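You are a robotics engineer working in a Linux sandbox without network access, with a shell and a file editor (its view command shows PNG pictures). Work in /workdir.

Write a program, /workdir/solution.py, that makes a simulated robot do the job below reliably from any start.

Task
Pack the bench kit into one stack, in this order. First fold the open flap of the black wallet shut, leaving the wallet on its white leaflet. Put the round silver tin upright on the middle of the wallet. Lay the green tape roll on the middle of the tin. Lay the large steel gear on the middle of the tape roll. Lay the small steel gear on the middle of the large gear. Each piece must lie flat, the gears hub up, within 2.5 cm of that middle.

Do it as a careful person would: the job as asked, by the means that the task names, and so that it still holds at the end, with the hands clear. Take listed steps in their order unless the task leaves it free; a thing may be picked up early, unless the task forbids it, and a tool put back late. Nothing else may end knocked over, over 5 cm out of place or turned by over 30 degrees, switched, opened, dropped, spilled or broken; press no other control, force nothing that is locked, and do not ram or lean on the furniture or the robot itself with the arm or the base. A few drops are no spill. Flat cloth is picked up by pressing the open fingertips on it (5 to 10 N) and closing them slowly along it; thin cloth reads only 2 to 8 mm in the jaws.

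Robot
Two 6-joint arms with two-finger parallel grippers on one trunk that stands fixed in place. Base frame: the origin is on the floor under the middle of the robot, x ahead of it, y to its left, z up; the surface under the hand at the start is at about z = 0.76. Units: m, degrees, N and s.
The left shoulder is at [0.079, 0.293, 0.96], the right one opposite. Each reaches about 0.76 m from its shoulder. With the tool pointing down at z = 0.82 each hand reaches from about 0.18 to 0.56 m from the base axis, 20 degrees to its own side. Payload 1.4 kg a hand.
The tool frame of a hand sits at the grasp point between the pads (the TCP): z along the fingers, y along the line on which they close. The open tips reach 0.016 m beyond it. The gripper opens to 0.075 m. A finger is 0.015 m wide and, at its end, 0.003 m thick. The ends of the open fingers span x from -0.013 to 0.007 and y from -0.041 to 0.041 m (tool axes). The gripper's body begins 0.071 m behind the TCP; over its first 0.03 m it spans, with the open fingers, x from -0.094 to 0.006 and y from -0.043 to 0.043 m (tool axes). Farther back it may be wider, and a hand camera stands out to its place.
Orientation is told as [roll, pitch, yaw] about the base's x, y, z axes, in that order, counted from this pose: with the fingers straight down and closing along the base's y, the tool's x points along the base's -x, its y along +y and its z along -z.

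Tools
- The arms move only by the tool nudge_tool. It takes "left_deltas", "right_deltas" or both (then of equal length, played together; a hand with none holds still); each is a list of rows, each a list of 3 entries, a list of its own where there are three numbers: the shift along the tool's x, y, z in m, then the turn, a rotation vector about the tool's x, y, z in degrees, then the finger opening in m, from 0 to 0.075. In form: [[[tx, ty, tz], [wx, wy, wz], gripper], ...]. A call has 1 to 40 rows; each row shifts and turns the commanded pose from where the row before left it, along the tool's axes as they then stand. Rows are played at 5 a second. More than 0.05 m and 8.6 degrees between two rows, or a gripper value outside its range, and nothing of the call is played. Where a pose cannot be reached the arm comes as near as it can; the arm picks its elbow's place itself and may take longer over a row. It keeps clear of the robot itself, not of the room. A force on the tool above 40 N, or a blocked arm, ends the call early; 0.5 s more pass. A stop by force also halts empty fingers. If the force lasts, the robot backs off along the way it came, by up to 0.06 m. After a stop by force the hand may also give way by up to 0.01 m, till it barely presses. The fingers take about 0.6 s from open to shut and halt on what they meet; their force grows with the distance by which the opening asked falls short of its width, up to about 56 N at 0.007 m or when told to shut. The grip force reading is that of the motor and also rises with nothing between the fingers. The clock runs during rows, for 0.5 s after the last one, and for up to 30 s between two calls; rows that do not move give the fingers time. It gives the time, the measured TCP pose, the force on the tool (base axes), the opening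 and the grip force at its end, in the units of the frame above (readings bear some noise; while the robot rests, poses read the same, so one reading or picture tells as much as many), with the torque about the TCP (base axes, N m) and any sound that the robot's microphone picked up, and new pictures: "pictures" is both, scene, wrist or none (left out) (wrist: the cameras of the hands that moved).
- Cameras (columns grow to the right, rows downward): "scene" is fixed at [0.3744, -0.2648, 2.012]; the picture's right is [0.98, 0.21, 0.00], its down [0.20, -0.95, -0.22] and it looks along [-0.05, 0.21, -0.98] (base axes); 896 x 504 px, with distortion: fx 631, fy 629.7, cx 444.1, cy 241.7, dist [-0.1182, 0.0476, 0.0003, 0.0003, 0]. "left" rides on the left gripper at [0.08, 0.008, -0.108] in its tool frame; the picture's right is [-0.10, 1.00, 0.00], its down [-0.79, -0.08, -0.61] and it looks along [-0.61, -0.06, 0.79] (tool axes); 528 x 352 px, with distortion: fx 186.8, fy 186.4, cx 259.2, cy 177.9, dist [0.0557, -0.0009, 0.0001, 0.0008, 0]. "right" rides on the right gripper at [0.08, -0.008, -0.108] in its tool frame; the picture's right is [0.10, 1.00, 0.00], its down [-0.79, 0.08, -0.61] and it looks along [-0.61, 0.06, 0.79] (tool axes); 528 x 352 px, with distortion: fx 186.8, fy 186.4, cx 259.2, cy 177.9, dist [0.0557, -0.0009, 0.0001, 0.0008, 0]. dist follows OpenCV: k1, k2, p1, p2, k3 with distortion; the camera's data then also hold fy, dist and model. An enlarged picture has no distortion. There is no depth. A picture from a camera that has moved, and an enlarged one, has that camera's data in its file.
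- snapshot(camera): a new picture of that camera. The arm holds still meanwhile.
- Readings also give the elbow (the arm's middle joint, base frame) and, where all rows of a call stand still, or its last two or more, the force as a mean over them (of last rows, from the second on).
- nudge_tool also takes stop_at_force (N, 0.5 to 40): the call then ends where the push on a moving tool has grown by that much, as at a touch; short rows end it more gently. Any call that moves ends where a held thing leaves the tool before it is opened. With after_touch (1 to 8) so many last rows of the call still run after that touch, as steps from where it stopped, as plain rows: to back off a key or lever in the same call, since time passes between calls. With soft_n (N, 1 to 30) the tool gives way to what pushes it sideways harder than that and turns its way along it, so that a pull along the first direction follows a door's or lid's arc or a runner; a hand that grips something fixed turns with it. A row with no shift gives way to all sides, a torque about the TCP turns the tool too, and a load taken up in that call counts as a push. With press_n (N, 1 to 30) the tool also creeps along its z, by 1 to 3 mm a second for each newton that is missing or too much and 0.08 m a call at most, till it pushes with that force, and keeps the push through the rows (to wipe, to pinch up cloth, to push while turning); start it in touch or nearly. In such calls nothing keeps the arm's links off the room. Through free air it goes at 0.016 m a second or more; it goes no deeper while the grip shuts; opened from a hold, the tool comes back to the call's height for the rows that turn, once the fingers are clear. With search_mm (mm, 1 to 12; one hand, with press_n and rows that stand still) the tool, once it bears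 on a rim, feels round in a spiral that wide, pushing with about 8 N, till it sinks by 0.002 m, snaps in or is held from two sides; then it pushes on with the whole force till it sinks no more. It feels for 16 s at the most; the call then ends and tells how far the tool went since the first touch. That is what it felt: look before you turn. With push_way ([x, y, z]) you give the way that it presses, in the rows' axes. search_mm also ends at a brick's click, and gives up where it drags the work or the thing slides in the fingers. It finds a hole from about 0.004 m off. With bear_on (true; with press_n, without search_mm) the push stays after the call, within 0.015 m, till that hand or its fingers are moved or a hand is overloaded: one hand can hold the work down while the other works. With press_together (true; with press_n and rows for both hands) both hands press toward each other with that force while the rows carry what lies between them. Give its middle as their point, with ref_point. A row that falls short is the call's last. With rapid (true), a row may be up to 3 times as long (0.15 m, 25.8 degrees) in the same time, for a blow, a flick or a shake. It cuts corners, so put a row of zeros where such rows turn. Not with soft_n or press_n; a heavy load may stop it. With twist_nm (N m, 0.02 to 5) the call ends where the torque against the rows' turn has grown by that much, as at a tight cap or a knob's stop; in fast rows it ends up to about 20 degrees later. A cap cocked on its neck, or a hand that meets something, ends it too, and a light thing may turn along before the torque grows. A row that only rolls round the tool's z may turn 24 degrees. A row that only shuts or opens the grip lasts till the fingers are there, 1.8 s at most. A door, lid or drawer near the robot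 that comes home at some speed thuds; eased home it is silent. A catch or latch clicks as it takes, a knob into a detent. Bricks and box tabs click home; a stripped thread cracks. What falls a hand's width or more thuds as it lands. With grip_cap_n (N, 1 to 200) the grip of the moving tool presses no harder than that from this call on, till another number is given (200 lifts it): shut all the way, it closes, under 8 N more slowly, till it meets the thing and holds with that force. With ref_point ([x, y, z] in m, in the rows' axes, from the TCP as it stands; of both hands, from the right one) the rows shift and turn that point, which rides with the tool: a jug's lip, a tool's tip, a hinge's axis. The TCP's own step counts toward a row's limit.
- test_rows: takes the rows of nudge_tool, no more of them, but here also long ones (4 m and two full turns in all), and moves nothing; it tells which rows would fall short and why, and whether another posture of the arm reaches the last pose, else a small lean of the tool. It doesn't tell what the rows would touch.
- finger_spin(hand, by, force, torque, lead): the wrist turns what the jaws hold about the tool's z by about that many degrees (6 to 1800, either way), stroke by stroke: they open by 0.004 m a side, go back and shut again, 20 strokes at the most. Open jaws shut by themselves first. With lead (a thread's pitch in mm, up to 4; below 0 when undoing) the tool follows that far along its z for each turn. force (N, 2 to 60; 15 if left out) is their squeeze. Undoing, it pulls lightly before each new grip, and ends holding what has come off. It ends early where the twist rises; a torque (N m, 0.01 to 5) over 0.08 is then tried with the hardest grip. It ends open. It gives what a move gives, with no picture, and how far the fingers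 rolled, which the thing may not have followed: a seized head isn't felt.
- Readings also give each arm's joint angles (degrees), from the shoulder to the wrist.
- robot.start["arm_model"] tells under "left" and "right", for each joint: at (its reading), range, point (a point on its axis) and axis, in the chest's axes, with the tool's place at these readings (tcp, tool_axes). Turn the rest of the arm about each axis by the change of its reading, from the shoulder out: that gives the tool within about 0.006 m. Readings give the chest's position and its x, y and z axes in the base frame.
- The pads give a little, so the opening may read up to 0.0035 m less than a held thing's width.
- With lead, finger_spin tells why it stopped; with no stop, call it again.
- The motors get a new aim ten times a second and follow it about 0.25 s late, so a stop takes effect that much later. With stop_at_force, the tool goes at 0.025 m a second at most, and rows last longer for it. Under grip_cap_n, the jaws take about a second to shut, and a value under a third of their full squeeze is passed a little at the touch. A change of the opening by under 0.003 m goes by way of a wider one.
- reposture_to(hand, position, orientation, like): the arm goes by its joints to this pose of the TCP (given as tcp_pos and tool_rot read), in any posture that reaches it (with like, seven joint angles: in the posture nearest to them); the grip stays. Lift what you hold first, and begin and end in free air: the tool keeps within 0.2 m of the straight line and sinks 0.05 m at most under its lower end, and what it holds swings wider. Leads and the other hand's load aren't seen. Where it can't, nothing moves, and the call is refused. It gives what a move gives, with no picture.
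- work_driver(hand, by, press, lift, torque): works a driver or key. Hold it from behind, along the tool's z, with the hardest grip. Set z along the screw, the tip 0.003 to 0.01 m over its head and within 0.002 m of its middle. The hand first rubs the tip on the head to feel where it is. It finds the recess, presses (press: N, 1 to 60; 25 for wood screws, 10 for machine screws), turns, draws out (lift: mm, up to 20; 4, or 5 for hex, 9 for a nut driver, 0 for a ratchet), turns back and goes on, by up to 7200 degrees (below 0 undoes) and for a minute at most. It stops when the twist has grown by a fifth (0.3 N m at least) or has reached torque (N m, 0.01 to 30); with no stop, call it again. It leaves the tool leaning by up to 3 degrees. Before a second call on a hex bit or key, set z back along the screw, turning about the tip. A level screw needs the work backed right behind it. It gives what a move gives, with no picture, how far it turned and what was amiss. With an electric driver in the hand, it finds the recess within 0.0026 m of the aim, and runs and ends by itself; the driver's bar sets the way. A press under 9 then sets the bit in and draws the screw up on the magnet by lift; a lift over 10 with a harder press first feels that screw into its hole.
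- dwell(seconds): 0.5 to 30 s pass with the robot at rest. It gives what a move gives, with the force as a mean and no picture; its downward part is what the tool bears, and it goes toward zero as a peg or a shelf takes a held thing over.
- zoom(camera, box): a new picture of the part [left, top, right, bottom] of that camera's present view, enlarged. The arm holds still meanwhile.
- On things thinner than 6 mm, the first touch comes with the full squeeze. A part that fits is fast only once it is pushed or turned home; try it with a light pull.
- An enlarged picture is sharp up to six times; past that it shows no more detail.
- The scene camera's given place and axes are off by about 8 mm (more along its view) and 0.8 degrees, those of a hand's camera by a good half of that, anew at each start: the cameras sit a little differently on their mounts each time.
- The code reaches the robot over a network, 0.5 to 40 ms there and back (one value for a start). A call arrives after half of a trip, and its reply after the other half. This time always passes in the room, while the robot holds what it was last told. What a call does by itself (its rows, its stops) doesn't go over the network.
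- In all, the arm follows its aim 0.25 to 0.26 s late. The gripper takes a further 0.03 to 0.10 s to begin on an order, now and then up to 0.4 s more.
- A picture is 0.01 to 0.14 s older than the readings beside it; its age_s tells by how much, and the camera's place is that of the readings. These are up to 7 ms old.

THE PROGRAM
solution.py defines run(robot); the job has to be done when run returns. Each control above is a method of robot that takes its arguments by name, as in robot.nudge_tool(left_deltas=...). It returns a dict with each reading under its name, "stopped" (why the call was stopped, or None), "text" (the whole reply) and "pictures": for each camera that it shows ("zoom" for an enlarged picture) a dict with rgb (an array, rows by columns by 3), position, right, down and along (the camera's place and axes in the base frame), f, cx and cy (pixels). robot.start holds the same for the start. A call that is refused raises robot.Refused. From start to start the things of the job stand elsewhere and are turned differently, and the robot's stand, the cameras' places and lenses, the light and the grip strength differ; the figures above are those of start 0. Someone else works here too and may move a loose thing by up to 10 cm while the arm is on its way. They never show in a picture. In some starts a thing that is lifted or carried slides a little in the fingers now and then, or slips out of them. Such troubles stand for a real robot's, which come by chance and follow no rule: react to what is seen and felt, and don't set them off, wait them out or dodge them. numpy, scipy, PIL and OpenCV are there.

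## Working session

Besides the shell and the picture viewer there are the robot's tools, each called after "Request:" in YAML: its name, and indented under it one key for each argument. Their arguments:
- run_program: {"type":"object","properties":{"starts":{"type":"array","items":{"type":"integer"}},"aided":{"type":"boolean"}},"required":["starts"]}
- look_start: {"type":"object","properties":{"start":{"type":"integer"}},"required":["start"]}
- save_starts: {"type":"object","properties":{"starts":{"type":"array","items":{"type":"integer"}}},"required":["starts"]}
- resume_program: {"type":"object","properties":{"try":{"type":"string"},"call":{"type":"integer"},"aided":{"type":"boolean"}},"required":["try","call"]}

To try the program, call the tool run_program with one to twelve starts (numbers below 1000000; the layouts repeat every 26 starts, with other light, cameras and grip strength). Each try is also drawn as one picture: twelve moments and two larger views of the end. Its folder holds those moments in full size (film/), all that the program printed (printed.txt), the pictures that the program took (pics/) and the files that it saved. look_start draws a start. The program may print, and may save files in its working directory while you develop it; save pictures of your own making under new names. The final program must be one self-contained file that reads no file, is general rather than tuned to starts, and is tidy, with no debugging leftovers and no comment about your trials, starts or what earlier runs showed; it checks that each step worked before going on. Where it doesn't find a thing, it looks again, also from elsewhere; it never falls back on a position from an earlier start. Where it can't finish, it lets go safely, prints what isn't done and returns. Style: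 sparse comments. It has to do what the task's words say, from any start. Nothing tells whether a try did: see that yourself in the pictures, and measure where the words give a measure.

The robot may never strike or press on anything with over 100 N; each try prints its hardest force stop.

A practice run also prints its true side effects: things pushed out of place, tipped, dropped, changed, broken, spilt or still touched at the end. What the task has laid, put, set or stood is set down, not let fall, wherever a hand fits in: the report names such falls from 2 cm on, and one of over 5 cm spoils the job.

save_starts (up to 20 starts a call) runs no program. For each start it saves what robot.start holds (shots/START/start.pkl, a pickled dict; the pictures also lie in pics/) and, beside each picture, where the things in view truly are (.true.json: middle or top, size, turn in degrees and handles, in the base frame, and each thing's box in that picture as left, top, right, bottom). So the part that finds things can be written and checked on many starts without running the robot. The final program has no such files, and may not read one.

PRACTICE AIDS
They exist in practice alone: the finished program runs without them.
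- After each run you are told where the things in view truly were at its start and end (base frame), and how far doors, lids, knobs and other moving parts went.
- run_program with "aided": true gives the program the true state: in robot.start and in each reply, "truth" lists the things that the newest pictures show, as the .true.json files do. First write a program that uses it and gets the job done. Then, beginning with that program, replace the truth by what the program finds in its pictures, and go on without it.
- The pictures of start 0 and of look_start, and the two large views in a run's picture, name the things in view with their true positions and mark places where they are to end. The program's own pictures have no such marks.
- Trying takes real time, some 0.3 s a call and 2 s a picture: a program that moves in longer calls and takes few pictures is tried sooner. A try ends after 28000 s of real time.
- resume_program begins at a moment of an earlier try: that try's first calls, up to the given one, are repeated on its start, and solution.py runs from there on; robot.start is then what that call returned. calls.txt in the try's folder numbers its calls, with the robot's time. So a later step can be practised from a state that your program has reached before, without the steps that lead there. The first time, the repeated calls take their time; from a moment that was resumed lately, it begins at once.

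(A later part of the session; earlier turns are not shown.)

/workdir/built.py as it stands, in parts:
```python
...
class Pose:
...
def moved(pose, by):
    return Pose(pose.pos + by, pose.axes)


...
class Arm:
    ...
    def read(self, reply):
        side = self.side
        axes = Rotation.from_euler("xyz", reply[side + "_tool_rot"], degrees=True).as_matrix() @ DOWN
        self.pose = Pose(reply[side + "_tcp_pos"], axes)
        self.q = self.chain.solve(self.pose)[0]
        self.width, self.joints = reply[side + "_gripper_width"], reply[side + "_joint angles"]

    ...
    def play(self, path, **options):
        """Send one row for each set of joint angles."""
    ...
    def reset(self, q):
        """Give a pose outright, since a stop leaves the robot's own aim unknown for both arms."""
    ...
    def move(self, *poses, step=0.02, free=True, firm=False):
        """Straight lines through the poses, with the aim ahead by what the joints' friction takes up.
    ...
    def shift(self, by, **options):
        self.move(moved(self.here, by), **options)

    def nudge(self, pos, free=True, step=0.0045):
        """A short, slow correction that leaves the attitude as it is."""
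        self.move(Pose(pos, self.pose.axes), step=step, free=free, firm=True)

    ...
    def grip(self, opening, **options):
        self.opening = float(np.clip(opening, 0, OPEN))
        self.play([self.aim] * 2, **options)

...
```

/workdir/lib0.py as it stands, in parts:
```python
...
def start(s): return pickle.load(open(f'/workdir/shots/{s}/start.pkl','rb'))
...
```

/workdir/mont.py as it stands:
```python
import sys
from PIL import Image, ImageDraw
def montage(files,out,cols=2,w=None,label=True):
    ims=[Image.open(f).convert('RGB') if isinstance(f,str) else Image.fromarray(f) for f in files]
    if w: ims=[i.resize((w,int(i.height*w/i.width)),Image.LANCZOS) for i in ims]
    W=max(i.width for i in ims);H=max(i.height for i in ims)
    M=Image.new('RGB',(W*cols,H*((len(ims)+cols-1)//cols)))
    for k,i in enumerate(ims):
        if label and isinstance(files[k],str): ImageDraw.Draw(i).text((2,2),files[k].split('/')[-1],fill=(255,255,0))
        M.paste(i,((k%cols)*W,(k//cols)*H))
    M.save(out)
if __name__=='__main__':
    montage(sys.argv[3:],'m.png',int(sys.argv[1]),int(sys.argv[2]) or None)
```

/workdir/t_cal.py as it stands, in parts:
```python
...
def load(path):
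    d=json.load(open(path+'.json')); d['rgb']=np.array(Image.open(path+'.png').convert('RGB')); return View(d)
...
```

```bash
cd /workdir && tail -62 runs/045_start157/calls.txt | cut -c1-150; cat runs/045_start157/printed.txt | tail; cat dev_solution.py; cat dev.py
```

```text
282 449.5 s dwell
283 449.6 s zoom
284 452.8 s nudge_tool
285 453.8 s dwell
286 453.9 s zoom
287 455.3 s nudge_tool
288 458.1 s nudge_tool
289 460.3 s nudge_tool
290 461.3 s dwell
291 467.9 s nudge_tool
292 467.9 s snapshot
293 468.1 s zoom
294 468.6 s zoom
295 469.4 s zoom
296 470.3 s test_rows
297 471.1 s reposture_to
298 477.4 s nudge_tool
299 478.6 s nudge_tool
300 479.7 s nudge_tool
301 480.6 s nudge_tool
302 481.6 s nudge_tool
303 483.1 s nudge_tool
304 483.1 s zoom
305 485.6 s nudge_tool
306 485.6 s zoom
307 487.1 s nudge_tool
308 488.1 s nudge_tool
309 489.6 s nudge_tool
310 490.9 s nudge_tool
311 499.3 s nudge_tool
312 500.3 s dwell
313 500.4 s zoom
314 505.9 s nudge_tool
315 507.0 s dwell
316 507.0 s zoom
317 509.5 s nudge_tool
318 510.5 s dwell
319 510.6 s zoom
320 513.0 s nudge_tool
321 514.0 s dwell
322 514.1 s zoom
323 518.8 s nudge_tool
324 519.8 s dwell
325 519.8 s zoom
326 525.5 s nudge_tool
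327 526.5 s dwell
328 526.6 s zoom
329 530.4 s nudge_tool
330 531.4 s dwell
331 531.4 s zoom
332 533.3 s nudge_tool
333 534.3 s dwell
334 535.9 s nudge_tool
335 536.9 s dwell
336 537.0 s zoom
337 538.4 s nudge_tool
338 540.0 s nudge_tool
339 541.5 s nudge_tool
340 542.6 s dwell
341 548.9 s nudge_tool
342 549.0 s snapshot
343 549.5 s zoom
import sys; sys.path.insert(0,'/workdir')
import task, traceback
def run(robot):
    sys.stdout=open('log.txt','w')
    try: task.run(robot)
    except Exception: print(traceback.format_exc())
    sys.stdout.close(); sys.stdout=sys.__stdout__
import sys,pickle
from arm import *
np.set_printoptions(precision=3,suppress=True,linewidth=200)
def things(r): return {t['name']:t for t in r.get('truth',[])}
def zoom_at(robot,camera,view,point,half):
    uv=view.project(np.array(point)); h=half/view.pixel(np.array(point))*np.array([1,view.size[1]/view.size[0]])
    h=np.minimum(h,view.size/2-1); uv=np.clip(uv,h,view.size-h-1)
    return robot.zoom(camera=camera,box=[int(v) for v in (*(uv-h),*(uv+h))])
def heading(a,p): 
    d=np.array(p)-a.chain.points[0]; return np.degrees(np.arctan2(d[1],d[0]))
import json
from PIL import Image
def load(base):
    p=json.load(open(base+'.json')); p['rgb']=np.array(Image.open(base+'.png').convert('RGB')); return View(p)
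```

```bash
cd /workdir && N=$(ls runs/045_start157/d*_piece.jpg | tail -14); python3 mont.py 4 480 $(echo "$N" | awk 'NR%2==0') $(ls runs/045_start157/d*_scene.jpg | tail -2) runs/045_start157/film/1[01]*.png
```

```text
(no output)
```

View /workdir/m.png

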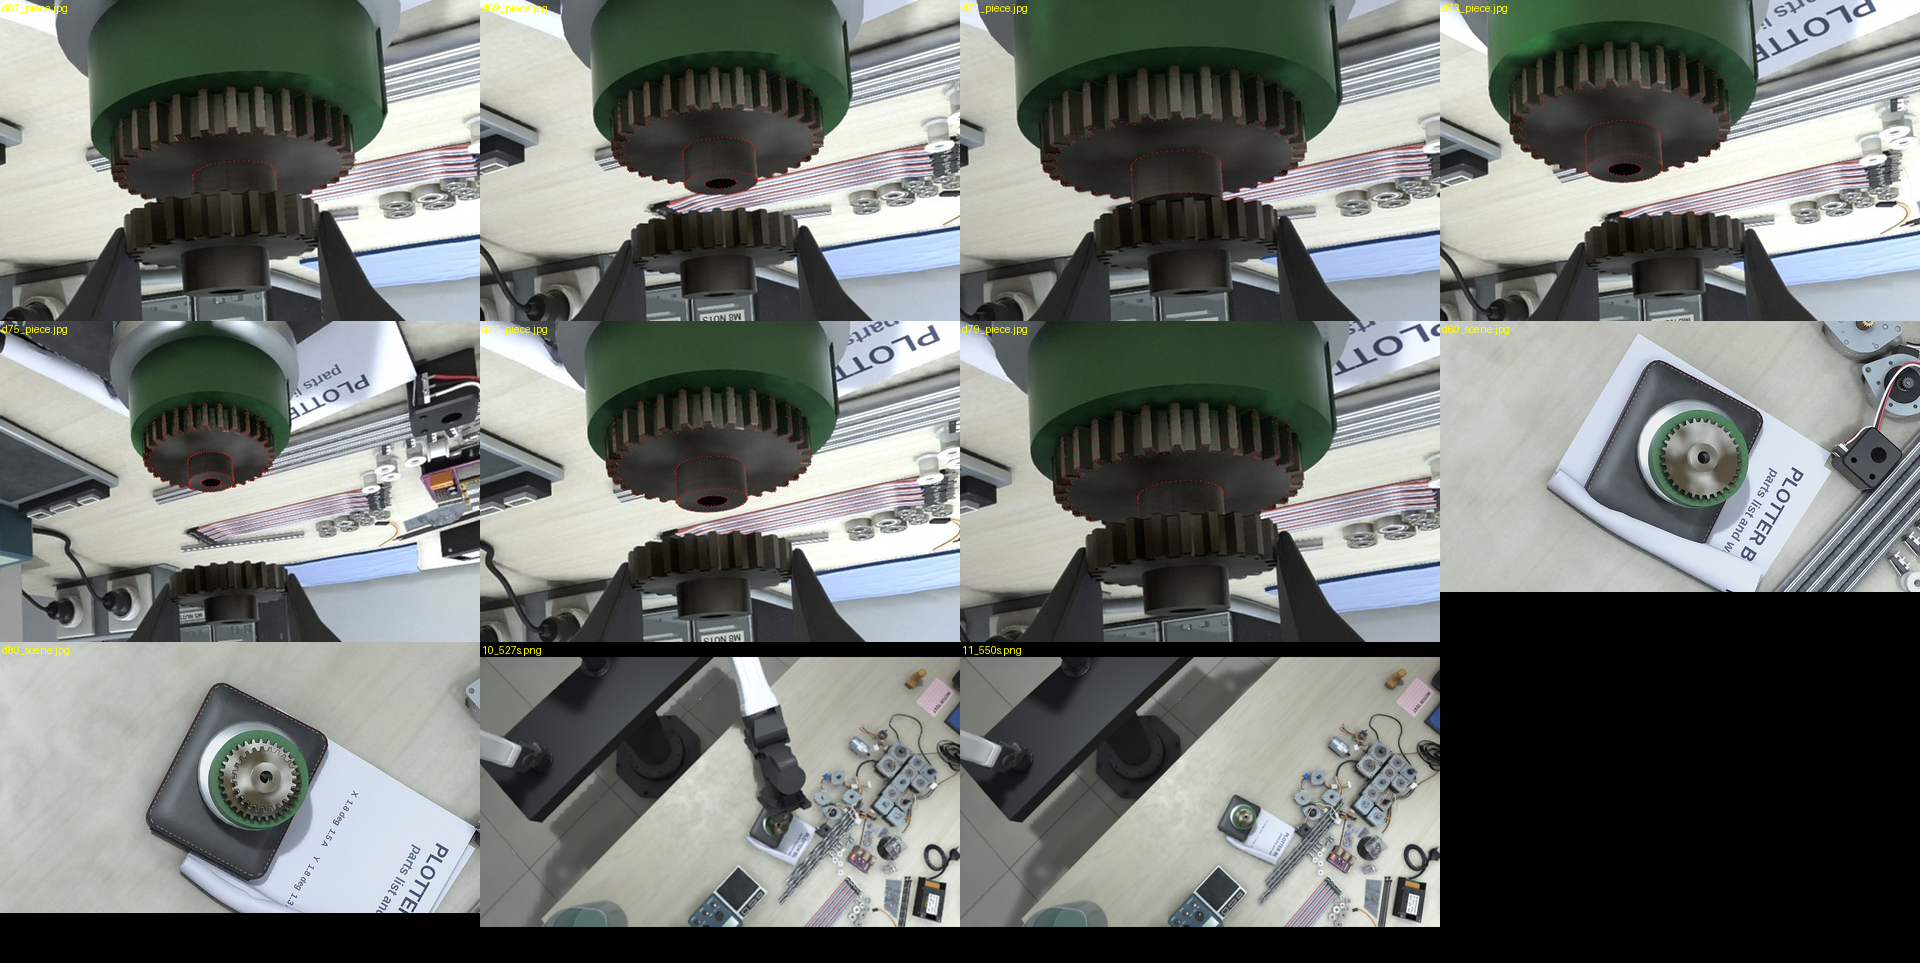

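```bash
cd /workdir && mkdir -p exp && cat > exp/common.py <<'EOF'
import sys,pickle; sys.path.insert(0,'/workdir')
from task import *
np.set_printoptions(precision=2,suppress=True,linewidth=200)
def setup(robot,start,side,opening=0.0):
    first=pickle.load(open(f'/workdir/shots/{start}/start.pkl','rb'))
    class R:
        def __getattr__(s,k): return getattr(robot,k)
    r=R(); now=robot.dwell(seconds=0.5); r.start={**first,**now,'arm_model':first['arm_model']}
    arms=[Arm(r,'left'),Arm(r,'right')]; arms[1].other,arms[0].other=arms
    arm=arms[side=='right']; arm.opening=opening
    arm.reset(arm.q)
    return r,arms,arm
def truth(robot,names=('wallet','leaflet','tin','tape','gear')):
    rep=robot.snapshot(camera='scene')
    return rep,{t['name']:t for t in rep.get('truth',[]) if any(n in t['name'] for n in names)}
EOF
python3 - <<'EOF'
import json,glob
t=json.load(open(glob.glob('/workdir/shots/1/pics/*scene*.true.json')[0]))
for x in (t if isinstance(t,list) else t.get('things',t)):
    if any(n in str(x.get('name')) for n in ('wallet','leaflet','tin','tape','gear')): print(x)
EOF
```

```text
{'name': 'wallet flap', 'centre': [0.674, -0.088, 0.791], 'moves': 'turns', 'axis': [0.99, 0.14, 0.0], 'pivot': [0.667, -0.038, 0.77], 'now': 150.3, 'shut_open': [0.0, 175.0], 'box': [485, 348, 548, 413]}
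{'name': 'grease tin', 'centre': [0.53, 0.15, 0.773], 'size': [0.069, 0.069, 0.026], 'yaw': -90.0, 'tilt': 0, 'foot_top_z': [0.76, 0.786], 'box': [501, 241, 533, 257]}
{'name': 'wallet', 'centre': [0.659, 0.015, 0.767], 'size': [0.11, 0.088, 0.009], 'yaw': -82.0, 'tilt': 2, 'foot_top_z': [0.76, 0.774], 'box': [508, 295, 571, 366]}
{'name': 'insulating tape', 'centre': [0.453, -0.033, 0.769], 'size': [0.062, 0.062, 0.019], 'yaw': 153.0, 'tilt': 0, 'foot_top_z': [0.76, 0.779], 'box': [415, 272, 449, 307]}
{'name': 'grease tin lid', 'centre': [0.53, 0.15, 0.784], 'size': [0.072, 0.072, 0.008], 'yaw': -90.0, 'tilt': 0, 'foot_top_z': [0.78, 0.788], 'box': [501, 219, 538, 253]}
{'name': 'large spur gear', 'centre': [0.569, -0.21, 0.768], 'size': [0.052, 0.052, 0.016], 'yaw': -129.0, 'tilt': 0, 'foot_top_z': [0.76, 0.776], 'box': [413, 390, 443, 421]}
{'name': 'small spur gear', 'centre': [0.451, 0.182, 0.768], 'size': [0.04, 0.04, 0.016], 'yaw': 157.0, 'tilt': 0, 'foot_top_z': [0.76, 0.776], 'box': [483, 199, 503, 218]}
{'name': 'parts leaflet', 'centre': [0.674, 0.02, 0.762], 'corners': [[0.756, -0.045, 0.77], [0.747, 0.102, 0.76], [0.591, 0.092, 0.76], [0.601, -0.056, 0.765]], 'top_z': 0.778, 'own_corners': [[0.591, 0.092, 0.76], [0.591, 0.08, 0.761], [0.744, 0.091, 0.772], [0.747, 0.102, 0.76]], 'lies_open': 0.52, 'box': [492, 280, 600, 388]}
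```

Request:
save_starts:
  starts: [157,114]

```text
shots/157: start.pkl, pics/000_scene.true.json, pics/000_right.true.json, pics/000_left.true.json
shots/114: start.pkl, pics/000_scene.true.json, pics/000_right.true.json, pics/000_left.true.json
```

```bash
cd /workdir && cat > exp/e1.py <<'EOF'
from common import *
def show(arm,ref,tag):
    print(tag,'pos',(arm.pose.pos-ref)*1e3,'lag',np.degrees(arm.aim-arm.q)[:5],'f',arm.force,flush=True)
def tr(r,tag):
    rep,T=truth(r)
    print('   ',tag,rep['time'],*[f"{k[:8]}{np.round(np.array(v['centre'])*1e3)} t{v.get('tilt')}" for k,v in T.items() if k in('wallet','parts leaflet','large spur gear','small spur gear')],flush=True)
def run(robot):
    seated=np.array(robot.start['left_tcp_pos'])+np.array([35.4,-19.2,-38.6])*1e-3
    r,arms,arm=setup(robot,157,'left')
    top=arm.here; axes=arm.pose.axes
    tr(r,'begin')
    for k,(n,d) in enumerate([(1,0.15),(1,0.3),(3,0.1),(5,0.1)]):
        arm.move(moved(top,0.025*UP))
        pose=Pose(seated+0.045*UP,axes)
        arm.move(moved(pose,0.01*UP),pose,step=0.01)
        ref=arm.pose.pos; show(arm,ref,'hover')
        for i in range(30):
            arm.play([arm.aim+[0,np.radians(d)*(j+1),0,0,0,0] for j in range(n)])
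            show(arm,ref,f'  {n}x{d}')
            if arm.pose.pos[2]<max(ref[2]-0.018,seated[2]+0.014): break
        arm.read(r.dwell(seconds=1)); show(arm,ref,'  rest')
    tr(r,'after free')
    arm.move(moved(top,0.01*UP))
    pose=Pose(seated+0.025*UP,axes)
    arm.move(moved(pose,0.01*UP),pose,step=0.01)
    arm.nudge(pose.pos+[0.003,-0.002,0])
    for i in range(30):
        show(arm,seated,'down')
        if arm.pose.pos[2]<seated[2]+0.001: break
        arm.play([arm.aim+[0,np.radians(0.1)*(j+1),0,0,0,0] for j in range(2)])
        if arm.pose.pos[2]<seated[2]+0.008: tr(r,'')
    for i in range(4):
        arm.read(r.dwell(seconds=1)); show(arm,seated,'hold'); tr(r,'')
    for i in range(3):
        arm.play([arm.aim+[0,np.radians(0.1)*(j+1),0,0,0,0] for j in range(2)])
        show(arm,seated,'press'); tr(r,'')
        arm.read(r.dwell(seconds=1)); show(arm,seated,'hold'); tr(r,'')
    arm.grip(0.052); show(arm,seated,'open'); tr(r,'')
    for i in range(3):
        arm.read(r.dwell(seconds=1)); show(arm,seated,'hold'); tr(r,'')
    arm.shift(0.03*UP); tr(r,'lifted')
    for i in range(3):
        arm.read(r.dwell(seconds=1)); tr(r,'')
EOF
cat > exp_solution.py <<'EOF'
import sys; sys.path.insert(0,'/workdir'); sys.path.insert(0,'/workdir/exp')
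import traceback, importlib
def run(robot):
    sys.stdout=open('log.txt','w')
    try: importlib.import_module(open('/workdir/exp/which').read().strip()).run(robot)
    except Exception: print(traceback.format_exc())
    sys.stdout.close(); sys.stdout=sys.__stdout__
EOF
echo e1 > exp/which; cp exp_solution.py solution.py; cd exp && python3 -c "import e1"
```

```text
(no output)
```

Request:
resume_program:
  try: "045_start157"
  call: 313
  aided: true

```text
start 157: the program ran to its end; ended at 502 s after 3 calls; force stops 0; side effects: greasy gear is still touched; picture: runs/047_start157/film.png
truly, at the start (base frame, m): wallet flap middle [0.674, -0.088, 0.791], turned to 150.3 degrees (shut 0.0, open 175.0); grease tin middle [0.53, 0.15, 0.773], turned -90.0 degrees; wallet middle [0.659, 0.015, 0.767], turned -82.0 degrees; insulating tape middle [0.453, -0.033, 0.769], turned 153.0 degrees; grease tin lid middle [0.53, 0.15, 0.784], turned -90.0 degrees; large spur gear middle [0.569, -0.21, 0.768], turned -129.0 degrees; small spur gear middle [0.451, 0.182, 0.768], turned 157.0 degrees; tester power key middle [0.664, -0.25, 0.814], slid to -0.0 (shut 0.0, open 0.002); tester run key middle [0.664, -0.281, 0.814], slid to -0.0 (shut 0.0, open 0.002); tester ohm key middle [0.664, -0.312, 0.814], slid to -0.0 (shut 0.0, open 0.002); tester speed dial middle [0.695, -0.26, 0.821], turned to 0.0 degrees (shut 0.0, open 120.0); measuring jug middle [0.49, -0.53, 0.858], turned -90.0 degrees; tester direction knob middle [0.695, -0.308, 0.821], turned to 0.0 degrees (shut 0.0, open 60.0); stepper tester middle [0.7, -0.23, 0.786], turned -90.0 degrees; parts leaflet middle [0.674, 0.02, 0.762], its own corners [[0.591, 0.092, 0.76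], [0.591, 0.08, 0.761], [0.744, 0.091, 0.772], [0.747, 0.102, 0.76]], 52% lying open
truly, at the end (base frame, m): wallet flap middle [0.66, 0.014, 0.775], turned to -0.0 degrees (shut 0.0, open 175.0); grease tin middle [0.664, 0.018, 0.792], turned -99.0 degrees; wallet middle [0.66, 0.014, 0.765], turned -75.0 degrees; insulating tape middle [0.668, 0.016, 0.817], turned 168.0 degrees; grease tin lid middle [0.664, 0.018, 0.803], turned -99.0 degrees; large spur gear middle [0.668, 0.015, 0.834], turned -61.0 degrees; small spur gear middle [0.63, 0.033, 0.887], turned -150.0 degrees; parts leaflet middle [0.677, 0.009, 0.763], its own corners [[0.593, 0.062, 0.76], [0.585, 0.064, 0.761], [0.739, 0.093, 0.761], [0.747, 0.084, 0.76]], 45% lying open; end-stop lever middle [0.739, 0.09, 0.777], turned to -0.0 degrees (shut 0.0, open 8.0); pinion middle [0.693, 0.171, 0.79], turned to -0.0 degrees (shut 0.0, open 360.0); end-stop block middle [0.753, 0.103, 0.773], turned -90.0 degrees; brass-pinion round stepper motor middle [0.692, 0.172, 0.771], turned -146.0 degrees; pinion middle [0.742, 0.159, 0.784], turned to -0.0 degrees (shut 0.0, open 360.0); thick guide rod middle [0.777, 0.09, 0.765], turned -91.0 degrees; end-stop lead middle [0.746, 0.163, 0.782]; black-faced round stepper motor middle [0.741, 0.162, 0.768], turned -160.0 degrees
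truly, parts that move: wallet flap turns from 0 (shut) to 175 (open) degrees: 150.3 at the start, -0 to 150.3 on the way, -0 at the end; tester power key slides from 0 (shut) to 2 (open) mm: -0 at the start, -0 to -0 on the way, -0 at the end; tester run key slides from 0 (shut) to 2 (open) mm: -0 at the start, -0 to -0 on the way, -0 at the end; tester ohm key slides from 0 (shut) to 2 (open) mm: -0 at the start, -0 to -0 on the way, -0 at the end; tester speed dial turns from 0 (shut) to 120 (open) degrees: 0 at the start, 0 to 0 on the way, 0 at the end; tester direction knob turns from 0 (shut) to 60 (open) degrees: 0 at the start, 0 to 0 on the way, 0 at the end; pinion turns from 0 (shut) to 360 (open) degrees: -0 at the start, -0 to -0 on the way, -0 at the end; pinion turns from 0 (shut) to 360 (open) degrees: -0 at the start, -0 to -0 on the way, -0 at the end
```

```bash
cd /workdir; cat runs/047_start157/log.txt; cat runs/047_start157/calls.txt | tail -5
```

```text
Traceback (most recent call last):
  File "solution.py", line 5, in run
    try: importlib.import_module(open('/workdir/exp/which').read().strip()).run(robot)
         ~~~~~~~~~~~~~~~~~~~~~~~~~~~~~~~~~~~~~~~~~~~~~~~~~~~~~~~~~~~~~~~~~~~~~~^^^^^^^
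  File "/workdir/exp/e1.py", line 11, in run
    tr(r,'begin')
    ~~^^^^^^^^^^^
  File "/workdir/exp/e1.py", line 6, in tr
    print('   ',tag,rep['time'],*[f"{k[:8]}{np.round(np.array(v['centre'])*1e3)} t{v.get('tilt')}" for k,v in T.items() if k in('wallet','parts leaflet','large spur gear','small spur gear')],flush=True)
                    ~~~^^^^^^^^
KeyError: 'time'

312 500.3 s dwell
313 500.4 s zoom
314 501.7 s dwell
315 502.4 s reposture_to
316 502.5 s snapshot
```

```bash
cd /workdir && sed -i "s/rep\['time'\]/rep.get('time')/" exp/e1.py
```

```text
(no output)
```

Request:
resume_program:
  try: "045_start157"
  call: 313
  aided: true

```text
start 157: the program ran to its end; ended at 653 s after 133 calls; force stops 0; side effects: none; picture: runs/048_start157/film.png
truly, at the start (base frame, m): wallet flap middle [0.674, -0.088, 0.791], turned to 150.3 degrees (shut 0.0, open 175.0); grease tin middle [0.53, 0.15, 0.773], turned -90.0 degrees; wallet middle [0.659, 0.015, 0.767], turned -82.0 degrees; insulating tape middle [0.453, -0.033, 0.769], turned 153.0 degrees; grease tin lid middle [0.53, 0.15, 0.784], turned -90.0 degrees; large spur gear middle [0.569, -0.21, 0.768], turned -129.0 degrees; small spur gear middle [0.451, 0.182, 0.768], turned 157.0 degrees; tester power key middle [0.664, -0.25, 0.814], slid to -0.0 (shut 0.0, open 0.002); tester run key middle [0.664, -0.281, 0.814], slid to -0.0 (shut 0.0, open 0.002); tester ohm key middle [0.664, -0.312, 0.814], slid to -0.0 (shut 0.0, open 0.002); tester speed dial middle [0.695, -0.26, 0.821], turned to 0.0 degrees (shut 0.0, open 120.0); measuring jug middle [0.49, -0.53, 0.858], turned -90.0 degrees; tester direction knob middle [0.695, -0.308, 0.821], turned to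 0.0 degrees (shut 0.0, open 60.0); stepper tester middle [0.7, -0.23, 0.786], turned -90.0 degrees; parts leaflet middle [0.674, 0.02, 0.762], its own corners [[0.591, 0.092, 0.76], [0.591, 0.08, 0.761], [0.744, 0.091, 0.772], [0.747, 0.102, 0.76]], 52% lying open
truly, at the end (base frame, m): wallet flap middle [0.652, 0.014, 0.775], turned to -0.0 degrees (shut 0.0, open 175.0); grease tin middle [0.661, 0.017, 0.792], turned -99.0 degrees; wallet middle [0.652, 0.014, 0.765], turned -73.0 degrees; insulating tape middle [0.666, 0.015, 0.817], turned 169.0 degrees; grease tin lid middle [0.661, 0.017, 0.803], turned -99.0 degrees; large spur gear middle [0.668, 0.013, 0.834], turned -60.0 degrees; small spur gear middle [0.663, 0.013, 0.85], turned -150.0 degrees; parts leaflet middle [0.678, 0.007, 0.763], its own corners [[0.593, 0.061, 0.76], [0.587, 0.063, 0.76], [0.738, 0.093, 0.77], [0.747, 0.084, 0.76]], 47% lying open; end-stop lever middle [0.739, 0.09, 0.777], turned to -0.0 degrees (shut 0.0, open 8.0); end-stop block middle [0.753, 0.103, 0.773], turned -90.0 degrees; thin guide rod middle [0.797, 0.039, 0.764], turned -91.0 degrees; thick guide rod middle [0.777, 0.09, 0.765], turned -91.0 degrees; thick guide rod middle [0.788, 0.083, 0.765], turned -91.0 degrees; pinion middle [0.693, 0.171, 0.79], turned to -0.0 degrees (shut 0.0, open 360.0); thin guide rod middle [0.806, 0.035, 0.764], turned -91.0 degrees; pinion middle [0.742, 0.159, 0.784], turned to -0.0 degrees (shut 0.0, open 360.0)
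truly, parts that move: wallet flap turns from 0 (shut) to 175 (open) degrees: 150.3 at the start, -0 to 150.3 on the way, -0 at the end; tester power key slides from 0 (shut) to 2 (open) mm: -0 at the start, -0 to -0 on the way, -0 at the end; tester run key slides from 0 (shut) to 2 (open) mm: -0 at the start, -0 to -0 on the way, -0 at the end; tester ohm key slides from 0 (shut) to 2 (open) mm: -0 at the start, -0 to -0 on the way, -0 at the end; tester speed dial turns from 0 (shut) to 120 (open) degrees: 0 at the start, 0 to 0 on the way, 0 at the end; tester direction knob turns from 0 (shut) to 60 (open) degrees: 0 at the start, 0 to 0 on the way, 0 at the end; end-stop lever turns from 0 (shut) to 8 (open) degrees: -0 at the start, -0 to -0 on the way, -0 at the end; pinion turns from 0 (shut) to 360 (open) degrees: -0 at the start, -0 to -0 on the way, -0 at the end
```

```bash
cd /workdir; cut -c1-190 $(ls -d runs/*_start157 | tail -1)/log.txt
```

```text
    begin None wallet[660.  14. 765.] t0 large sp[668.  15. 834.] t0 small sp[631.  33. 888.] t1 parts le[677.   9. 763.] tNone
         move [-2.9  1.1 -8.2] [ 1.  -0.4  2.1]  lag [ 0.17 -1.5  -0.54 -0.41] lead [ 0.2  -1.01 -0.34  0.2 ] room 32
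         move [-3.2  0.7 -4.1] [ 2.1 -0.6  3.5]  lag [ 0.08 -0.55 -1.45 -0.05] lead [ 0.2  -1.09  0.34 -0.2 ] room 7
hover pos [0. 0. 0.] lag [ 0.08 -0.55 -1.45 -0.05 -0.02] f [ 6.3 -1.3 -0.9]
  1x0.15 pos [ 0.7 -0.3 -1.4] lag [ 0.08 -0.58 -1.48  0.26 -0.02] f [ 7.7 -3.9  0.9]
  1x0.15 pos [-0.4 -0.2  3. ] lag [ 0.09 -0.44 -0.34 -1.07  0.16] f [-3.1  1.5 -2.3]
  1x0.15 pos [-0.1 -0.2  3.2] lag [ 0.09 -0.25 -0.44 -0.92  0.08] f [ 0.8 -0.3 -0.8]
  1x0.15 pos [ 0.7 -0.5  4.1] lag [ 0.1  -0.02 -0.58 -0.56  0.09] f [ 2.4 -0.5  0.1]
  1x0.15 pos [-1.1  0.  -2.9] lag [ 0.05  0.07 -1.63 -0.15  0.03] f [-3.2  1.9 -2.2]
  1x0.15 pos [-0.6  0.  -1. ] lag [ 0.08  0.3  -1.46 -0.19  0.08] f [-8.   5.  -2.4]
  1x0.15 pos [-0.2 -0.5 -2.7] lag [ 0.04  0.38 -1.78  0.29  0.02] f [-5.1  2.2 -1.2]
  1x0.15 pos [-0.3 -0.1 -2.9] lag [ 0.08  0.49 -1.68  0.14  0.05] f [-9.   4.  -3.4]
  1x0.15 pos [-0.3 -0.4 -2.8] lag [ 0.05  0.76 -1.95  0.39  0.03] f [-1.   0.1 -0.4]
  1x0.15 pos [ 1.4 -0.4 -1.5] lag [ 0.11 -0.05  0.21 -0.81 -0.  ] f [ 7.8 -4.3  0.7]
  1x0.15 pos [ 0.5 -1.1 -4.8] lag [ 0.05  0.14 -0.49 -0.35  0.13] f [ 9.2 -4.4  0.7]
  1x0.15 pos [-1.  -0.3 -8.6] lag [ 0.07 -0.24  0.15 -1.26  0.17] f [-12.6   6.8  -0.6]
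  1x0.15 pos [ -0.6  -0.4 -12. ] lag [ 0.05 -0.2  -0.41 -0.59  0.06] f [ 6.9 -3.7  0.9]
  1x0.15 pos [ -0.6  -0.3 -13. ] lag [ 0.06  0.01 -0.76 -0.31  0.06] f [-5.6  2.9 -1.9]
  1x0.15 pos [ -0.7  -0.7 -12.9] lag [ 0.02  0.11 -0.64 -0.38  0.03] f [-0.7  0.9 -0.5]
  1x0.15 pos [ -1.8  -0.1 -19.8] lag [ 0.02  0.16 -1.71  0.3   0.04] f [ 6.9 -3.5  0.4]
  rest pos [ -1.9   0.  -20.1] lag [ 0.03  0.24 -1.93  0.44  0.04] f [ 2.8 -1.8  0.6]
         move [-1.2  0.8 -5. ] [ 2.6 -0.9  5.3]  lag [-0.2  -1.7   0.68 -1.54] lead [-0.2  -1.01  0.34 -0.2 ] room 32
         move [-1.6 -0.6 -3.3] [ 3.1 -0.7  6.4]  lag [ 0.08 -1.21 -0.53 -0.61] lead [ 0.2  -1.09  0.34 -0.2 ] room 7
hover pos [0. 0. 0.] lag [ 0.08 -1.21 -0.53 -0.61  0.2 ] f [ 8.2 -3.7  0.4]
  1x0.3 pos [-0.9  0.5 -3.8] lag [ 0.09 -0.69 -1.66 -0.01  0.21] f [-4.5  1.6 -1.6]
  1x0.3 pos [-0.6  0.3 -3.2] lag [ 0.09 -0.42 -1.51 -0.02  0.21] f [ 6.  -2.6 -0.3]
  1x0.3 pos [-1.3  0.7 -2.6] lag [ 0.11 -0.11 -1.29 -0.46  0.25] f [ 0.1  0.6 -0.6]
  1x0.3 pos [-1.6  0.3 -3.7] lag [ 0.04  0.09 -1.27 -0.47  0.18] f [-14.9   7.5  -2.3]
  1x0.3 pos [-0.9  0.4 -9.3] lag [ 0.08  0.1  -1.92  0.37  0.21] f [ 4.7 -3.  -0.5]
  1x0.3 pos [-0.9  0.6 -6.2] lag [ 0.1   0.27 -0.96 -0.46  0.22] f [-6.5  3.5 -1.5]
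  1x0.3 pos [-0.9  0.  -8.8] lag [ 0.03  0.31 -0.98 -0.28  0.14] f [-13.1   6.5  -1.8]
  1x0.3 pos [-1.2  0.3 -9.9] lag [ 0.03  0.7  -1.36 -0.09  0.07] f [-4.8  2.7 -0.7]
  1x0.3 pos [ -1.4   1.  -15.3] lag [ 0.12  0.66 -1.68  0.17  0.23] f [-15.2   6.3  -1.3]
  1x0.3 pos [ -1.2   0.4 -15.4] lag [ 0.04  0.91 -1.67  0.3   0.08] f [ 2.5 -1.1  1.4]
  1x0.3 pos [ -1.3  -0.1 -19.1] lag [ 0.02  0.08  0.01 -0.74  0.16] f [-7.6  4.9 -1.7]
  rest pos [ -1.2  -0.2 -19. ] lag [ 0.02 -0.02  0.24 -0.86  0.16] f [-7.1  4.5 -1. ]
         move [-1.   0.5 -3.4] [ 3.5 -0.9  7.6]  lag [-0.27 -1.54  0.09 -1.12] lead [-0.2  -1.01  0.34 -0.2 ] room 32
         rest [0.8 0.1 1.5]
         move [-2.2 -0.2 -3.8] [ 4.2 -0.8  8. ]  lag [ 0.06 -0.82 -1.71 -0.22] lead [ 0.2  -1.09  0.34 -0.2 ] room 7
hover pos [0. 0. 0.] lag [ 0.06 -0.82 -1.71 -0.22  0.17] f [ 8.5 -3.5 -1. ]
  3x0.1 pos [ 0.8 -0.6  3.4] lag [ 0.07 -0.2  -1.87  0.11  0.28] f [ 9.1 -4.4 -0.7]
  3x0.1 pos [ 0.1 -0.7 -0.8] lag [ 0.    0.09 -2.63  0.58  0.13] f [-2.6  1.3 -2. ]
  3x0.1 pos [ 0.2 -0.4  0.2] lag [ 0.03  0.6  -2.86  0.71  0.15] f [-1.   0.6 -1.6]
  3x0.1 pos [ 1.8 -1.1  5.5] lag [ 0.04  0.2  -0.52 -0.53  0.16] f [-6.5  3.4 -1.7]
  3x0.1 pos [ 1.3 -1.3  1.1] lag [-0.    0.65 -1.71  0.3   0.13] f [ 5.4 -2.8  0. ]
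  3x0.1 pos [ 0.2 -0.5 -5.7] lag [ 0.02  0.62 -2.2   0.42  0.14] f [-6.6  3.9 -1.5]
  3x0.1 pos [ 0.1 -0.7 -5.3] lag [ 0.    0.62 -1.45 -0.12  0.13] f [-7.   3.9 -1.6]
  3x0.1 pos [  0.1  -0.5 -10.3] lag [ 0.02  0.   -0.48 -0.67  0.14] f [-11.7   6.3  -1.9]
  3x0.1 pos [ -0.5  -0.5 -19.4] lag [-0.01  0.02 -1.71  0.34  0.12] f [ 4.4 -2.   0. ]
  rest pos [ -0.6  -0.4 -19.6] lag [-0.    0.13 -1.98  0.49  0.12] f [ 2.6 -1.6 -0.3]
         rest [-0.4  0.1 -1.4]
         move [ 1.2  0.7 -1.7] [ 3.8 -1.   8. ]  lag [-0.18 -1.6   0.11 -0.88] lead [-0.2  -1.01  0.34 -0.2 ] room 32
         move [-0.9 -0.  -4.1] [ 4.1 -1.   8. ]  lag [ 0.06 -1.25 -1.02 -0.48] lead [ 0.2  -1.09  0.34 -0.2 ] room 7
hover pos [0. 0. 0.] lag [ 0.06 -1.25 -1.02 -0.48 -0.04] f [ 8.1 -3.3 -0.3]
  5x0.1 pos [ 1.4 -1.1  6.7] lag [ 0.02 -0.51 -0.44 -0.5  -0.07] f [-11.    5.8  -3.1]
  5x0.1 pos [ 3.  -1.9  9.5] lag [ 0.01 -0.67  1.26 -1.14 -0.08] f [ 7.5 -2.8 -0.1]
  5x0.1 pos [ 2.6 -2.1  5. ] lag [-0.   -0.64  1.4  -1.21 -0.01] f [-6.5  4.2 -1.4]
  5x0.1 pos [ 2.7 -1.7 -0.5] lag [ 0.02 -1.05  2.24 -1.65 -0.07] f [-7.4  3.8 -0.8]
  5x0.1 pos [  1.5  -0.8 -11.2] lag [ 0.03 -1.24  1.77 -1.48 -0.13] f [ 6.1 -2.2  1.2]
  5x0.1 pos [  2.4  -1.6 -12.7] lag [ 0.02 -1.33  2.53 -1.56 -0.07] f [-11.9   6.4  -0.8]
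  5x0.1 pos [ -0.5  -0.4 -30.9] lag [ 0.   -1.82  1.33 -1.06 -0.08] f [ 7.5 -4.2 -1.7]
  rest pos [  0.9  -1.  -20.9] lag [ 0.01 -1.93  3.44 -2.36 -0.07] f [-5.4  1.1 -0.8]
    after free None wallet[660.  14. 765.] t0 large sp[668.  15. 834.] t0 small sp[664.  12. 869.] t2 parts le[677.   9. 763.] tNone
         move [ 2.4  0.  -2.3] [ 3.3 -1.   8. ]  lag [-0.24 -2.17  1.07 -1.36] lead [-0.2  -1.01  0.34 -0.2 ] room 35
         move [ -2.1  -0.5 -21.5] [ 4.  -0.9  8. ]  lag [ 0.03 -2.37  1.74 -1.78] lead [ 0.2   0.76  0.34 -0.2 ] room 10
         nudge [ -5.7   4.9 -20.8] [ 6.  -2.6  8. ]  lag [-0.1  -1.23 -0.34 -0.05] lead [-0.2   1.11 -0.34  0.2 ] room -1
down pos [-2.7  2.9  4.2] lag [-0.1  -1.23 -0.34 -0.05 -0.2 ] f [ 0.5 -0.1 -2.6]
     None wallet[658.  13. 765.] t0 large sp[666.  15. 834.] t0 small sp[658.  15. 852.] t5 parts le[677.   9. 763.] tNone
down pos [-2.8  2.9  4. ] lag [-0.1  -1.05 -0.34 -0.04 -0.2 ] f [-0.7 -0.2 -2.1]
down pos [-0.9  1.7 12.3] lag [-0.14  0.35 -1.47  0.99 -0.26] f [-3.2  2.1 -1.4]
down pos [-1.9  2.  12.4] lag [-0.13  0.09 -0.34  0.02 -0.15] f [-1.9  0.8  0.6]
down pos [-2.2  2.8 12.1] lag [-0.11  1.01 -1.81  0.67 -0.31] f [ 0.3 -0.5 -0.2]
     None wallet[656.  14. 765.] t0 large sp[668.  14. 834.] t0 small sp[659.  15. 853.] t2 parts le[677.   8. 763.] tNone
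down pos [-2.9  3.5  3.9] lag [-0.05  1.8  -4.62  2.39 -0.17] f [-8.3  3.1  0.3]
     None wallet[654.  14. 765.] t0 large sp[666.  14. 834.] t0 small sp[661.  14. 850.] t2 parts le[677.   8. 763.] tNone
down pos [-1.4  1.3  2.6] lag [-0.2   1.72 -4.63  3.18 -0.3 ] f [ 7.3 -4.2 -1.1]
     None wallet[654.  14. 765.] t0 large sp[665.  14. 834.] t0 small sp[658.  16. 851.] t2 parts le[677.   8. 763.] tNone
down pos [-3.1  2.6  2.1] lag [-0.13  0.91 -2.31  1.18 -0.15] f [-7.5  4.   0.6]
     None wallet[653.  14. 765.] t0 large sp[666.  13. 834.] t0 small sp[660.  15. 850.] t2 parts le[678.   8. 763.] tNone
down pos [-1.6  2.7  2.1] lag [-0.07  0.8  -1.84  1.32 -0.18] f [ 2.  -1.   0.7]
     None wallet[653.  14. 765.] t0 large sp[666.  13. 834.] t0 small sp[659.  15. 851.] t2 parts le[678.   8. 763.] tNone
down pos [-2.   2.5  1.6] lag [-0.1   0.92 -1.74  1.2  -0.2 ] f [-4.   1.1  0.1]
     None wallet[653.  14. 765.] t0 large sp[666.  13. 834.] t0 small sp[660.  15. 850.] t2 parts le[678.   7. 763.] tNone
down pos [-1.   1.7  1.8] lag [-0.15  0.39 -0.34  0.72 -0.26] f [-0.1 -0.6  1. ]
     None wallet[653.  14. 765.] t0 large sp[667.  13. 834.] t0 small sp[661.  15. 850.] t2 parts le[678.   7. 763.] tNone
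down pos [-1.   1.9  1. ] lag [-0.13  1.56 -2.54  2.06 -0.25] f [-7.4  3.1  0.6]
     None wallet[652.  14. 765.] t0 large sp[667.  13. 834.] t0 small sp[664.  13. 850.] t1 parts le[678.   7. 763.] tNone
down pos [1.7 0.5 0.8] lag [-0.14  1.93 -3.36  3.51 -0.25] f [ 3.2 -1.9  2.6]
hold pos [1.7 0.6 1. ] lag [-0.13  1.95 -3.37  3.49 -0.25] f [ 4.4 -1.3  2.2]
     None wallet[652.  14. 765.] t0 large sp[667.  13. 834.] t0 small sp[664.  13. 850.] t1 parts le[678.   7. 763.] tNone
hold pos [1.7 0.6 1. ] lag [-0.13  1.95 -3.37  3.49 -0.25] f [ 4.1 -2.1  1.2]
     None wallet[652.  14. 765.] t0 large sp[667.  13. 834.] t0 small sp[664.  13. 850.] t1 parts le[678.   7. 763.] tNone
hold pos [1.7 0.6 1. ] lag [-0.13  1.95 -3.37  3.49 -0.25] f [ 4.4 -0.9  2.1]
     None wallet[652.  14. 765.] t0 large sp[667.  13. 834.] t0 small sp[664.  13. 850.] t1 parts le[678.   7. 763.] tNone
hold pos [1.7 0.6 1. ] lag [-0.13  1.95 -3.37  3.49 -0.25] f [ 4.5 -1.4  1.1]
     None wallet[652.  14. 765.] t0 large sp[667.  13. 834.] t0 small sp[664.  13. 850.] t1 parts le[678.   7. 763.] tNone
press pos [2.2 0.8 1.4] lag [-0.08  1.22 -1.39  2.45 -0.18] f [ 5.2 -3.1  0.1]
     None wallet[652.  14. 765.] t0 large sp[668.  13. 834.] t1 small sp[664.  13. 850.] t1 parts le[678.   7. 763.] tNone
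hold pos [2.3 0.9 0.9] lag [-0.07  1.3  -1.67  2.65 -0.17] f [ 2.4 -2.7  1.2]
     None wallet[652.  14. 765.] t0 large sp[667.  13. 834.] t0 small sp[664.  13. 850.] t1 parts le[678.   7. 763.] tNone
press pos [2.  0.6 0.9] lag [-0.08  1.83 -2.34  2.98 -0.08] f [-4.8  1.5  2.6]
     None wallet[652.  14. 765.] t0 large sp[668.  13. 834.] t0 small sp[664.  13. 850.] t1 parts le[678.   7. 764.] tNone
hold pos [1.9 0.8 0.8] lag [-0.09  1.37 -1.37  2.37 -0.19] f [-2.5  1.6  1. ]
     None wallet[652.  14. 765.] t0 large sp[668.  13. 834.] t0 small sp[663.  13. 850.] t1 parts le[678.   7. 764.] tNone
press pos [2.9 0.5 1. ] lag [-0.08  1.03 -0.34  2.09 -0.18] f [ 1.9 -1.   2.5]
     None wallet[652.  14. 765.] t0 large sp[668.  12. 834.] t1 small sp[664.  13. 850.] t1 parts le[678.   7. 763.] tNone
hold pos [2.9 0.6 0.7] lag [-0.07  0.99 -0.34  2.12 -0.17] f [ 1.3 -0.3  2. ]
     None wallet[652.  14. 765.] t0 large sp[668.  12. 834.] t0 small sp[664.  13. 850.] t1 parts le[678.   7. 763.] tNone
open pos [ 1.5  1.5 -0.6] lag [-0.05  0.98 -0.34  1.63 -0.16] f [-0.6 -0.9  1.6]
     None wallet[652.  14. 765.] t0 large sp[668.  13. 834.] t0 small sp[663.  13. 850.] t0 parts le[678.   7. 763.] tNone
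hold pos [ 1.5  1.6 -0.9] lag [-0.04  1.02 -0.48  1.74 -0.15] f [-0.3 -0.2  1.7]
     None wallet[652.  14. 765.] t0 large sp[668.  13. 834.] t0 small sp[663.  13. 850.] t0 parts le[678.   7. 763.] tNone
hold pos [ 1.2  1.7 -1.1] lag [-0.04  1.93 -2.36  2.71 -0.15] f [0.2 0.5 2.6]
     None wallet[652.  14. 765.] t0 large sp[668.  13. 834.] t0 small sp[663.  13. 850.] t0 parts le[678.   7. 763.] tNone
hold pos [ 1.1  1.8 -1.4] lag [-0.04  1.43 -1.37  2.11 -0.15] f [ 0.3 -0.8  1.7]
     None wallet[652.  14. 765.] t0 large sp[668.  13. 834.] t0 small sp[663.  13. 850.] t0 parts le[678.   7. 763.] tNone
         move [ 6.8 -3.5  1.9] [ 3.9 -1.4  7.3]  lag [ 0.   -2.6   2.16 -0.92] lead [ 0.04 -1.09  0.34 -0.2 ] room 10
    lifted None wallet[652.  14. 765.] t0 large sp[668.  13. 834.] t0 small sp[663.  13. 850.] t0 parts le[678.   7. 763.] tNone
     None wallet[652.  14. 765.] t0 large sp[668.  13. 834.] t0 small sp[663.  13. 850.] t0 parts le[678.   7. 763.] tNone
     None wallet[652.  14. 765.] t0 large sp[668.  13. 834.] t0 small sp[663.  13. 850.] t0 parts le[678.   7. 763.] tNone
     None wallet[652.  14. 765.] t0 large sp[668.  13. 834.] t0 small sp[663.  13. 850.] t0 parts le[678.   7. 763.] tNone
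```

```bash
cd /workdir && cat > t_pl.py <<'EOF'
import glob,re,sys,numpy as np
np.set_printoptions(suppress=True, linewidth=200, precision=1)
rows=[]
for pat in sys.argv[1:]:
  for d in sorted(glob.glob(pat)):
    try: L=open(d+'/log.txt').read().splitlines()
    except: continue
    for i,l in enumerate(L):
        if l.startswith('PLAN'): name=l.split()[1]
        m=re.match(r'place (\d+) miss \[(.*?)\]',l)
        if not m: continue
        miss=np.array(m[2].split(),float)
        mv=[];j=i+1
        while j<len(L) and L[j].startswith('         '):
            k=re.match(r'\s+(move|nudge) \[(.*?)\] \[(.*?)\] (c?) lag.*room (\S+)',L[j])
            if k: mv.append((k[1],np.array(k[2].split(),float),k[4],float(k[5])))
            j+=1
        if not mv or mv[0][2]=='c': rows.append(('end',name,d,miss,mv[0][3] if mv else 0)); continue
        if mv[0][0]=='move': rows.append(('line',name,d,mv[0][1],mv[0][3]))
        else:
            for k,x in enumerate(mv): 
                if x[0]=='nudge': rows.append(('n8' if k==0 and len(mv)>1 and mv[1][0]=='nudge' else 'n2',name,d,x[1],x[3]))
for kind in ('line','n8','n2'):
    for lo,hi in ((-9,10),(10,15),(15,20),(20,30),(30,45),(45,99)):
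        E=np.array([r[3] for r in rows if r[0]==kind and lo<=r[4]<hi])
        if len(E): print(kind,lo,hi,len(E),'z mean %.1f sd %.1f min %.1f max %.1f'%(E[:,2].mean(),E[:,2].std(),E[:,2].min(),E[:,2].max()),'xy rms %.1f max %.1f'%(np.sqrt((E[:,:2]**2).sum(1).mean()),np.hypot(*E[:,:2].T).max()))
for n in ('silver','green','large','small'):
    E=np.array([r[3] for r in rows if r[0]=='end' and r[1]==n])
    print(n,len(E),'gap pct',np.percentile(-E[:,2],[0,10,50,90,100]),'aside',np.percentile(np.hypot(*E[:,:2].T),[50,90,100]))
EOF
python3 t_pl.py 'runs/03[68]*'; echo; python3 t_pl.py 'runs/045*'
```

```text
line -9 10 18 z mean -1.4 sd 14.3 min -31.5 max 26.3 xy rms 4.6 max 9.6
line 10 15 5 z mean -1.7 sd 6.5 min -5.9 max 11.2 xy rms 2.5 max 2.9
line 15 20 10 z mean -4.8 sd 4.2 min -10.7 max 2.1 xy rms 3.8 max 6.6
line 20 30 26 z mean -4.9 sd 2.6 min -11.4 max -0.7 xy rms 3.3 max 9.8
line 30 45 42 z mean -3.1 sd 2.2 min -9.3 max 1.3 xy rms 2.4 max 4.1
line 45 99 22 z mean -2.4 sd 2.1 min -9.5 max 0.2 xy rms 2.5 max 4.3
n8 -9 10 1 z mean -4.2 sd 0.0 min -4.2 max -4.2 xy rms 0.9 max 0.9
n8 10 15 3 z mean -2.6 sd 3.6 min -7.6 max 0.6 xy rms 1.1 max 1.7
n8 15 20 5 z mean -5.7 sd 3.3 min -8.6 max 0.1 xy rms 3.2 max 6.1
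n8 20 30 19 z mean -2.6 sd 2.7 min -7.0 max 1.1 xy rms 3.4 max 6.3
n8 30 45 20 z mean -2.1 sd 3.3 min -7.5 max 2.8 xy rms 3.5 max 6.0
n8 45 99 18 z mean -2.1 sd 2.4 min -6.7 max 0.9 xy rms 2.9 max 4.4
n2 -9 10 4 z mean -4.2 sd 5.5 min -11.9 max 2.0 xy rms 2.6 max 3.0
n2 10 15 12 z mean 2.5 sd 3.5 min -2.4 max 7.4 xy rms 3.4 max 6.8
n2 15 20 10 z mean 0.9 sd 1.9 min -1.1 max 5.2 xy rms 3.1 max 5.4
n2 20 30 35 z mean -0.1 sd 2.0 min -2.7 max 7.4 xy rms 2.8 max 6.0
n2 30 45 28 z mean 0.6 sd 2.3 min -2.7 max 7.3 xy rms 2.9 max 5.6
n2 45 99 22 z mean 1.0 sd 1.8 min -1.7 max 6.2 xy rms 2.6 max 5.0
silver 22 gap pct [-1.   0.3  2.   4.1  5. ] aside [2.  5.6 5.9]
green 22 gap pct [-0.6  0.5  2.2  3.9  4.3] aside [2.3 4.  4.9]
large 21 gap pct [0.3 0.5 1.2 1.7 2.2] aside [2.2 2.7 4.6]
small 21 gap pct [-0.3  0.1  0.5  1.6  2.3] aside [1.4 2.5 3.1]

line -9 10 4 z mean -2.0 sd 9.2 min -13.5 max 11.8 xy rms 2.3 max 3.4
line 10 15 7 z mean -3.4 sd 7.6 min -11.8 max 13.8 xy rms 2.5 max 3.0
line 15 20 4 z mean -3.2 sd 3.4 min -7.4 max 1.9 xy rms 3.0 max 4.1
line 20 30 13 z mean -4.7 sd 1.7 min -7.2 max -2.2 xy rms 2.7 max 4.1
line 30 45 22 z mean -3.0 sd 2.7 min -9.0 max 1.4 xy rms 2.8 max 6.7
line 45 99 13 z mean -1.3 sd 1.5 min -4.1 max 1.2 xy rms 1.9 max 3.6
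n8 -9 10 3 z mean 5.9 sd 8.8 min -6.4 max 13.7 xy rms 3.2 max 4.4
n8 10 15 3 z mean -0.5 sd 2.7 min -4.3 max 1.9 xy rms 2.7 max 3.6
n8 15 20 1 z mean 0.8 sd 0.0 min 0.8 max 0.8 xy rms 3.6 max 3.6
n8 20 30 9 z mean -2.1 sd 3.6 min -5.8 max 6.4 xy rms 3.2 max 5.5
n8 30 45 12 z mean -3.8 sd 3.2 min -8.9 max 2.8 xy rms 3.4 max 5.9
n8 45 99 11 z mean -3.7 sd 2.5 min -7.3 max 0.1 xy rms 2.9 max 5.0
n2 -9 10 5 z mean 1.7 sd 6.9 min -2.5 max 15.4 xy rms 4.7 max 6.9
n2 10 15 8 z mean 3.1 sd 3.1 min -2.3 max 6.3 xy rms 2.9 max 6.7
n2 15 20 6 z mean 2.0 sd 1.9 min -0.6 max 4.1 xy rms 3.3 max 6.3
n2 20 30 20 z mean -0.0 sd 2.1 min -2.3 max 7.3 xy rms 3.0 max 6.0
n2 30 45 11 z mean -0.5 sd 1.0 min -2.6 max 1.5 xy rms 3.2 max 6.1
n2 45 99 12 z mean 0.1 sd 1.5 min -2.3 max 2.9 xy rms 2.0 max 4.0
silver 12 gap pct [1.  2.1 2.5 6.9 7.8] aside [2.6 4.6 5.1]
green 12 gap pct [-1.  -0.9  0.4  2.2  4.2] aside [1.7 3.3 3.5]
large 11 gap pct [-0.1  0.2  1.4  2.9  4.6] aside [2.  4.3 4.5]
small 10 gap pct [-0.2  0.1  0.7  1.6  2.1] aside [1.4 2.8 3.4]
```

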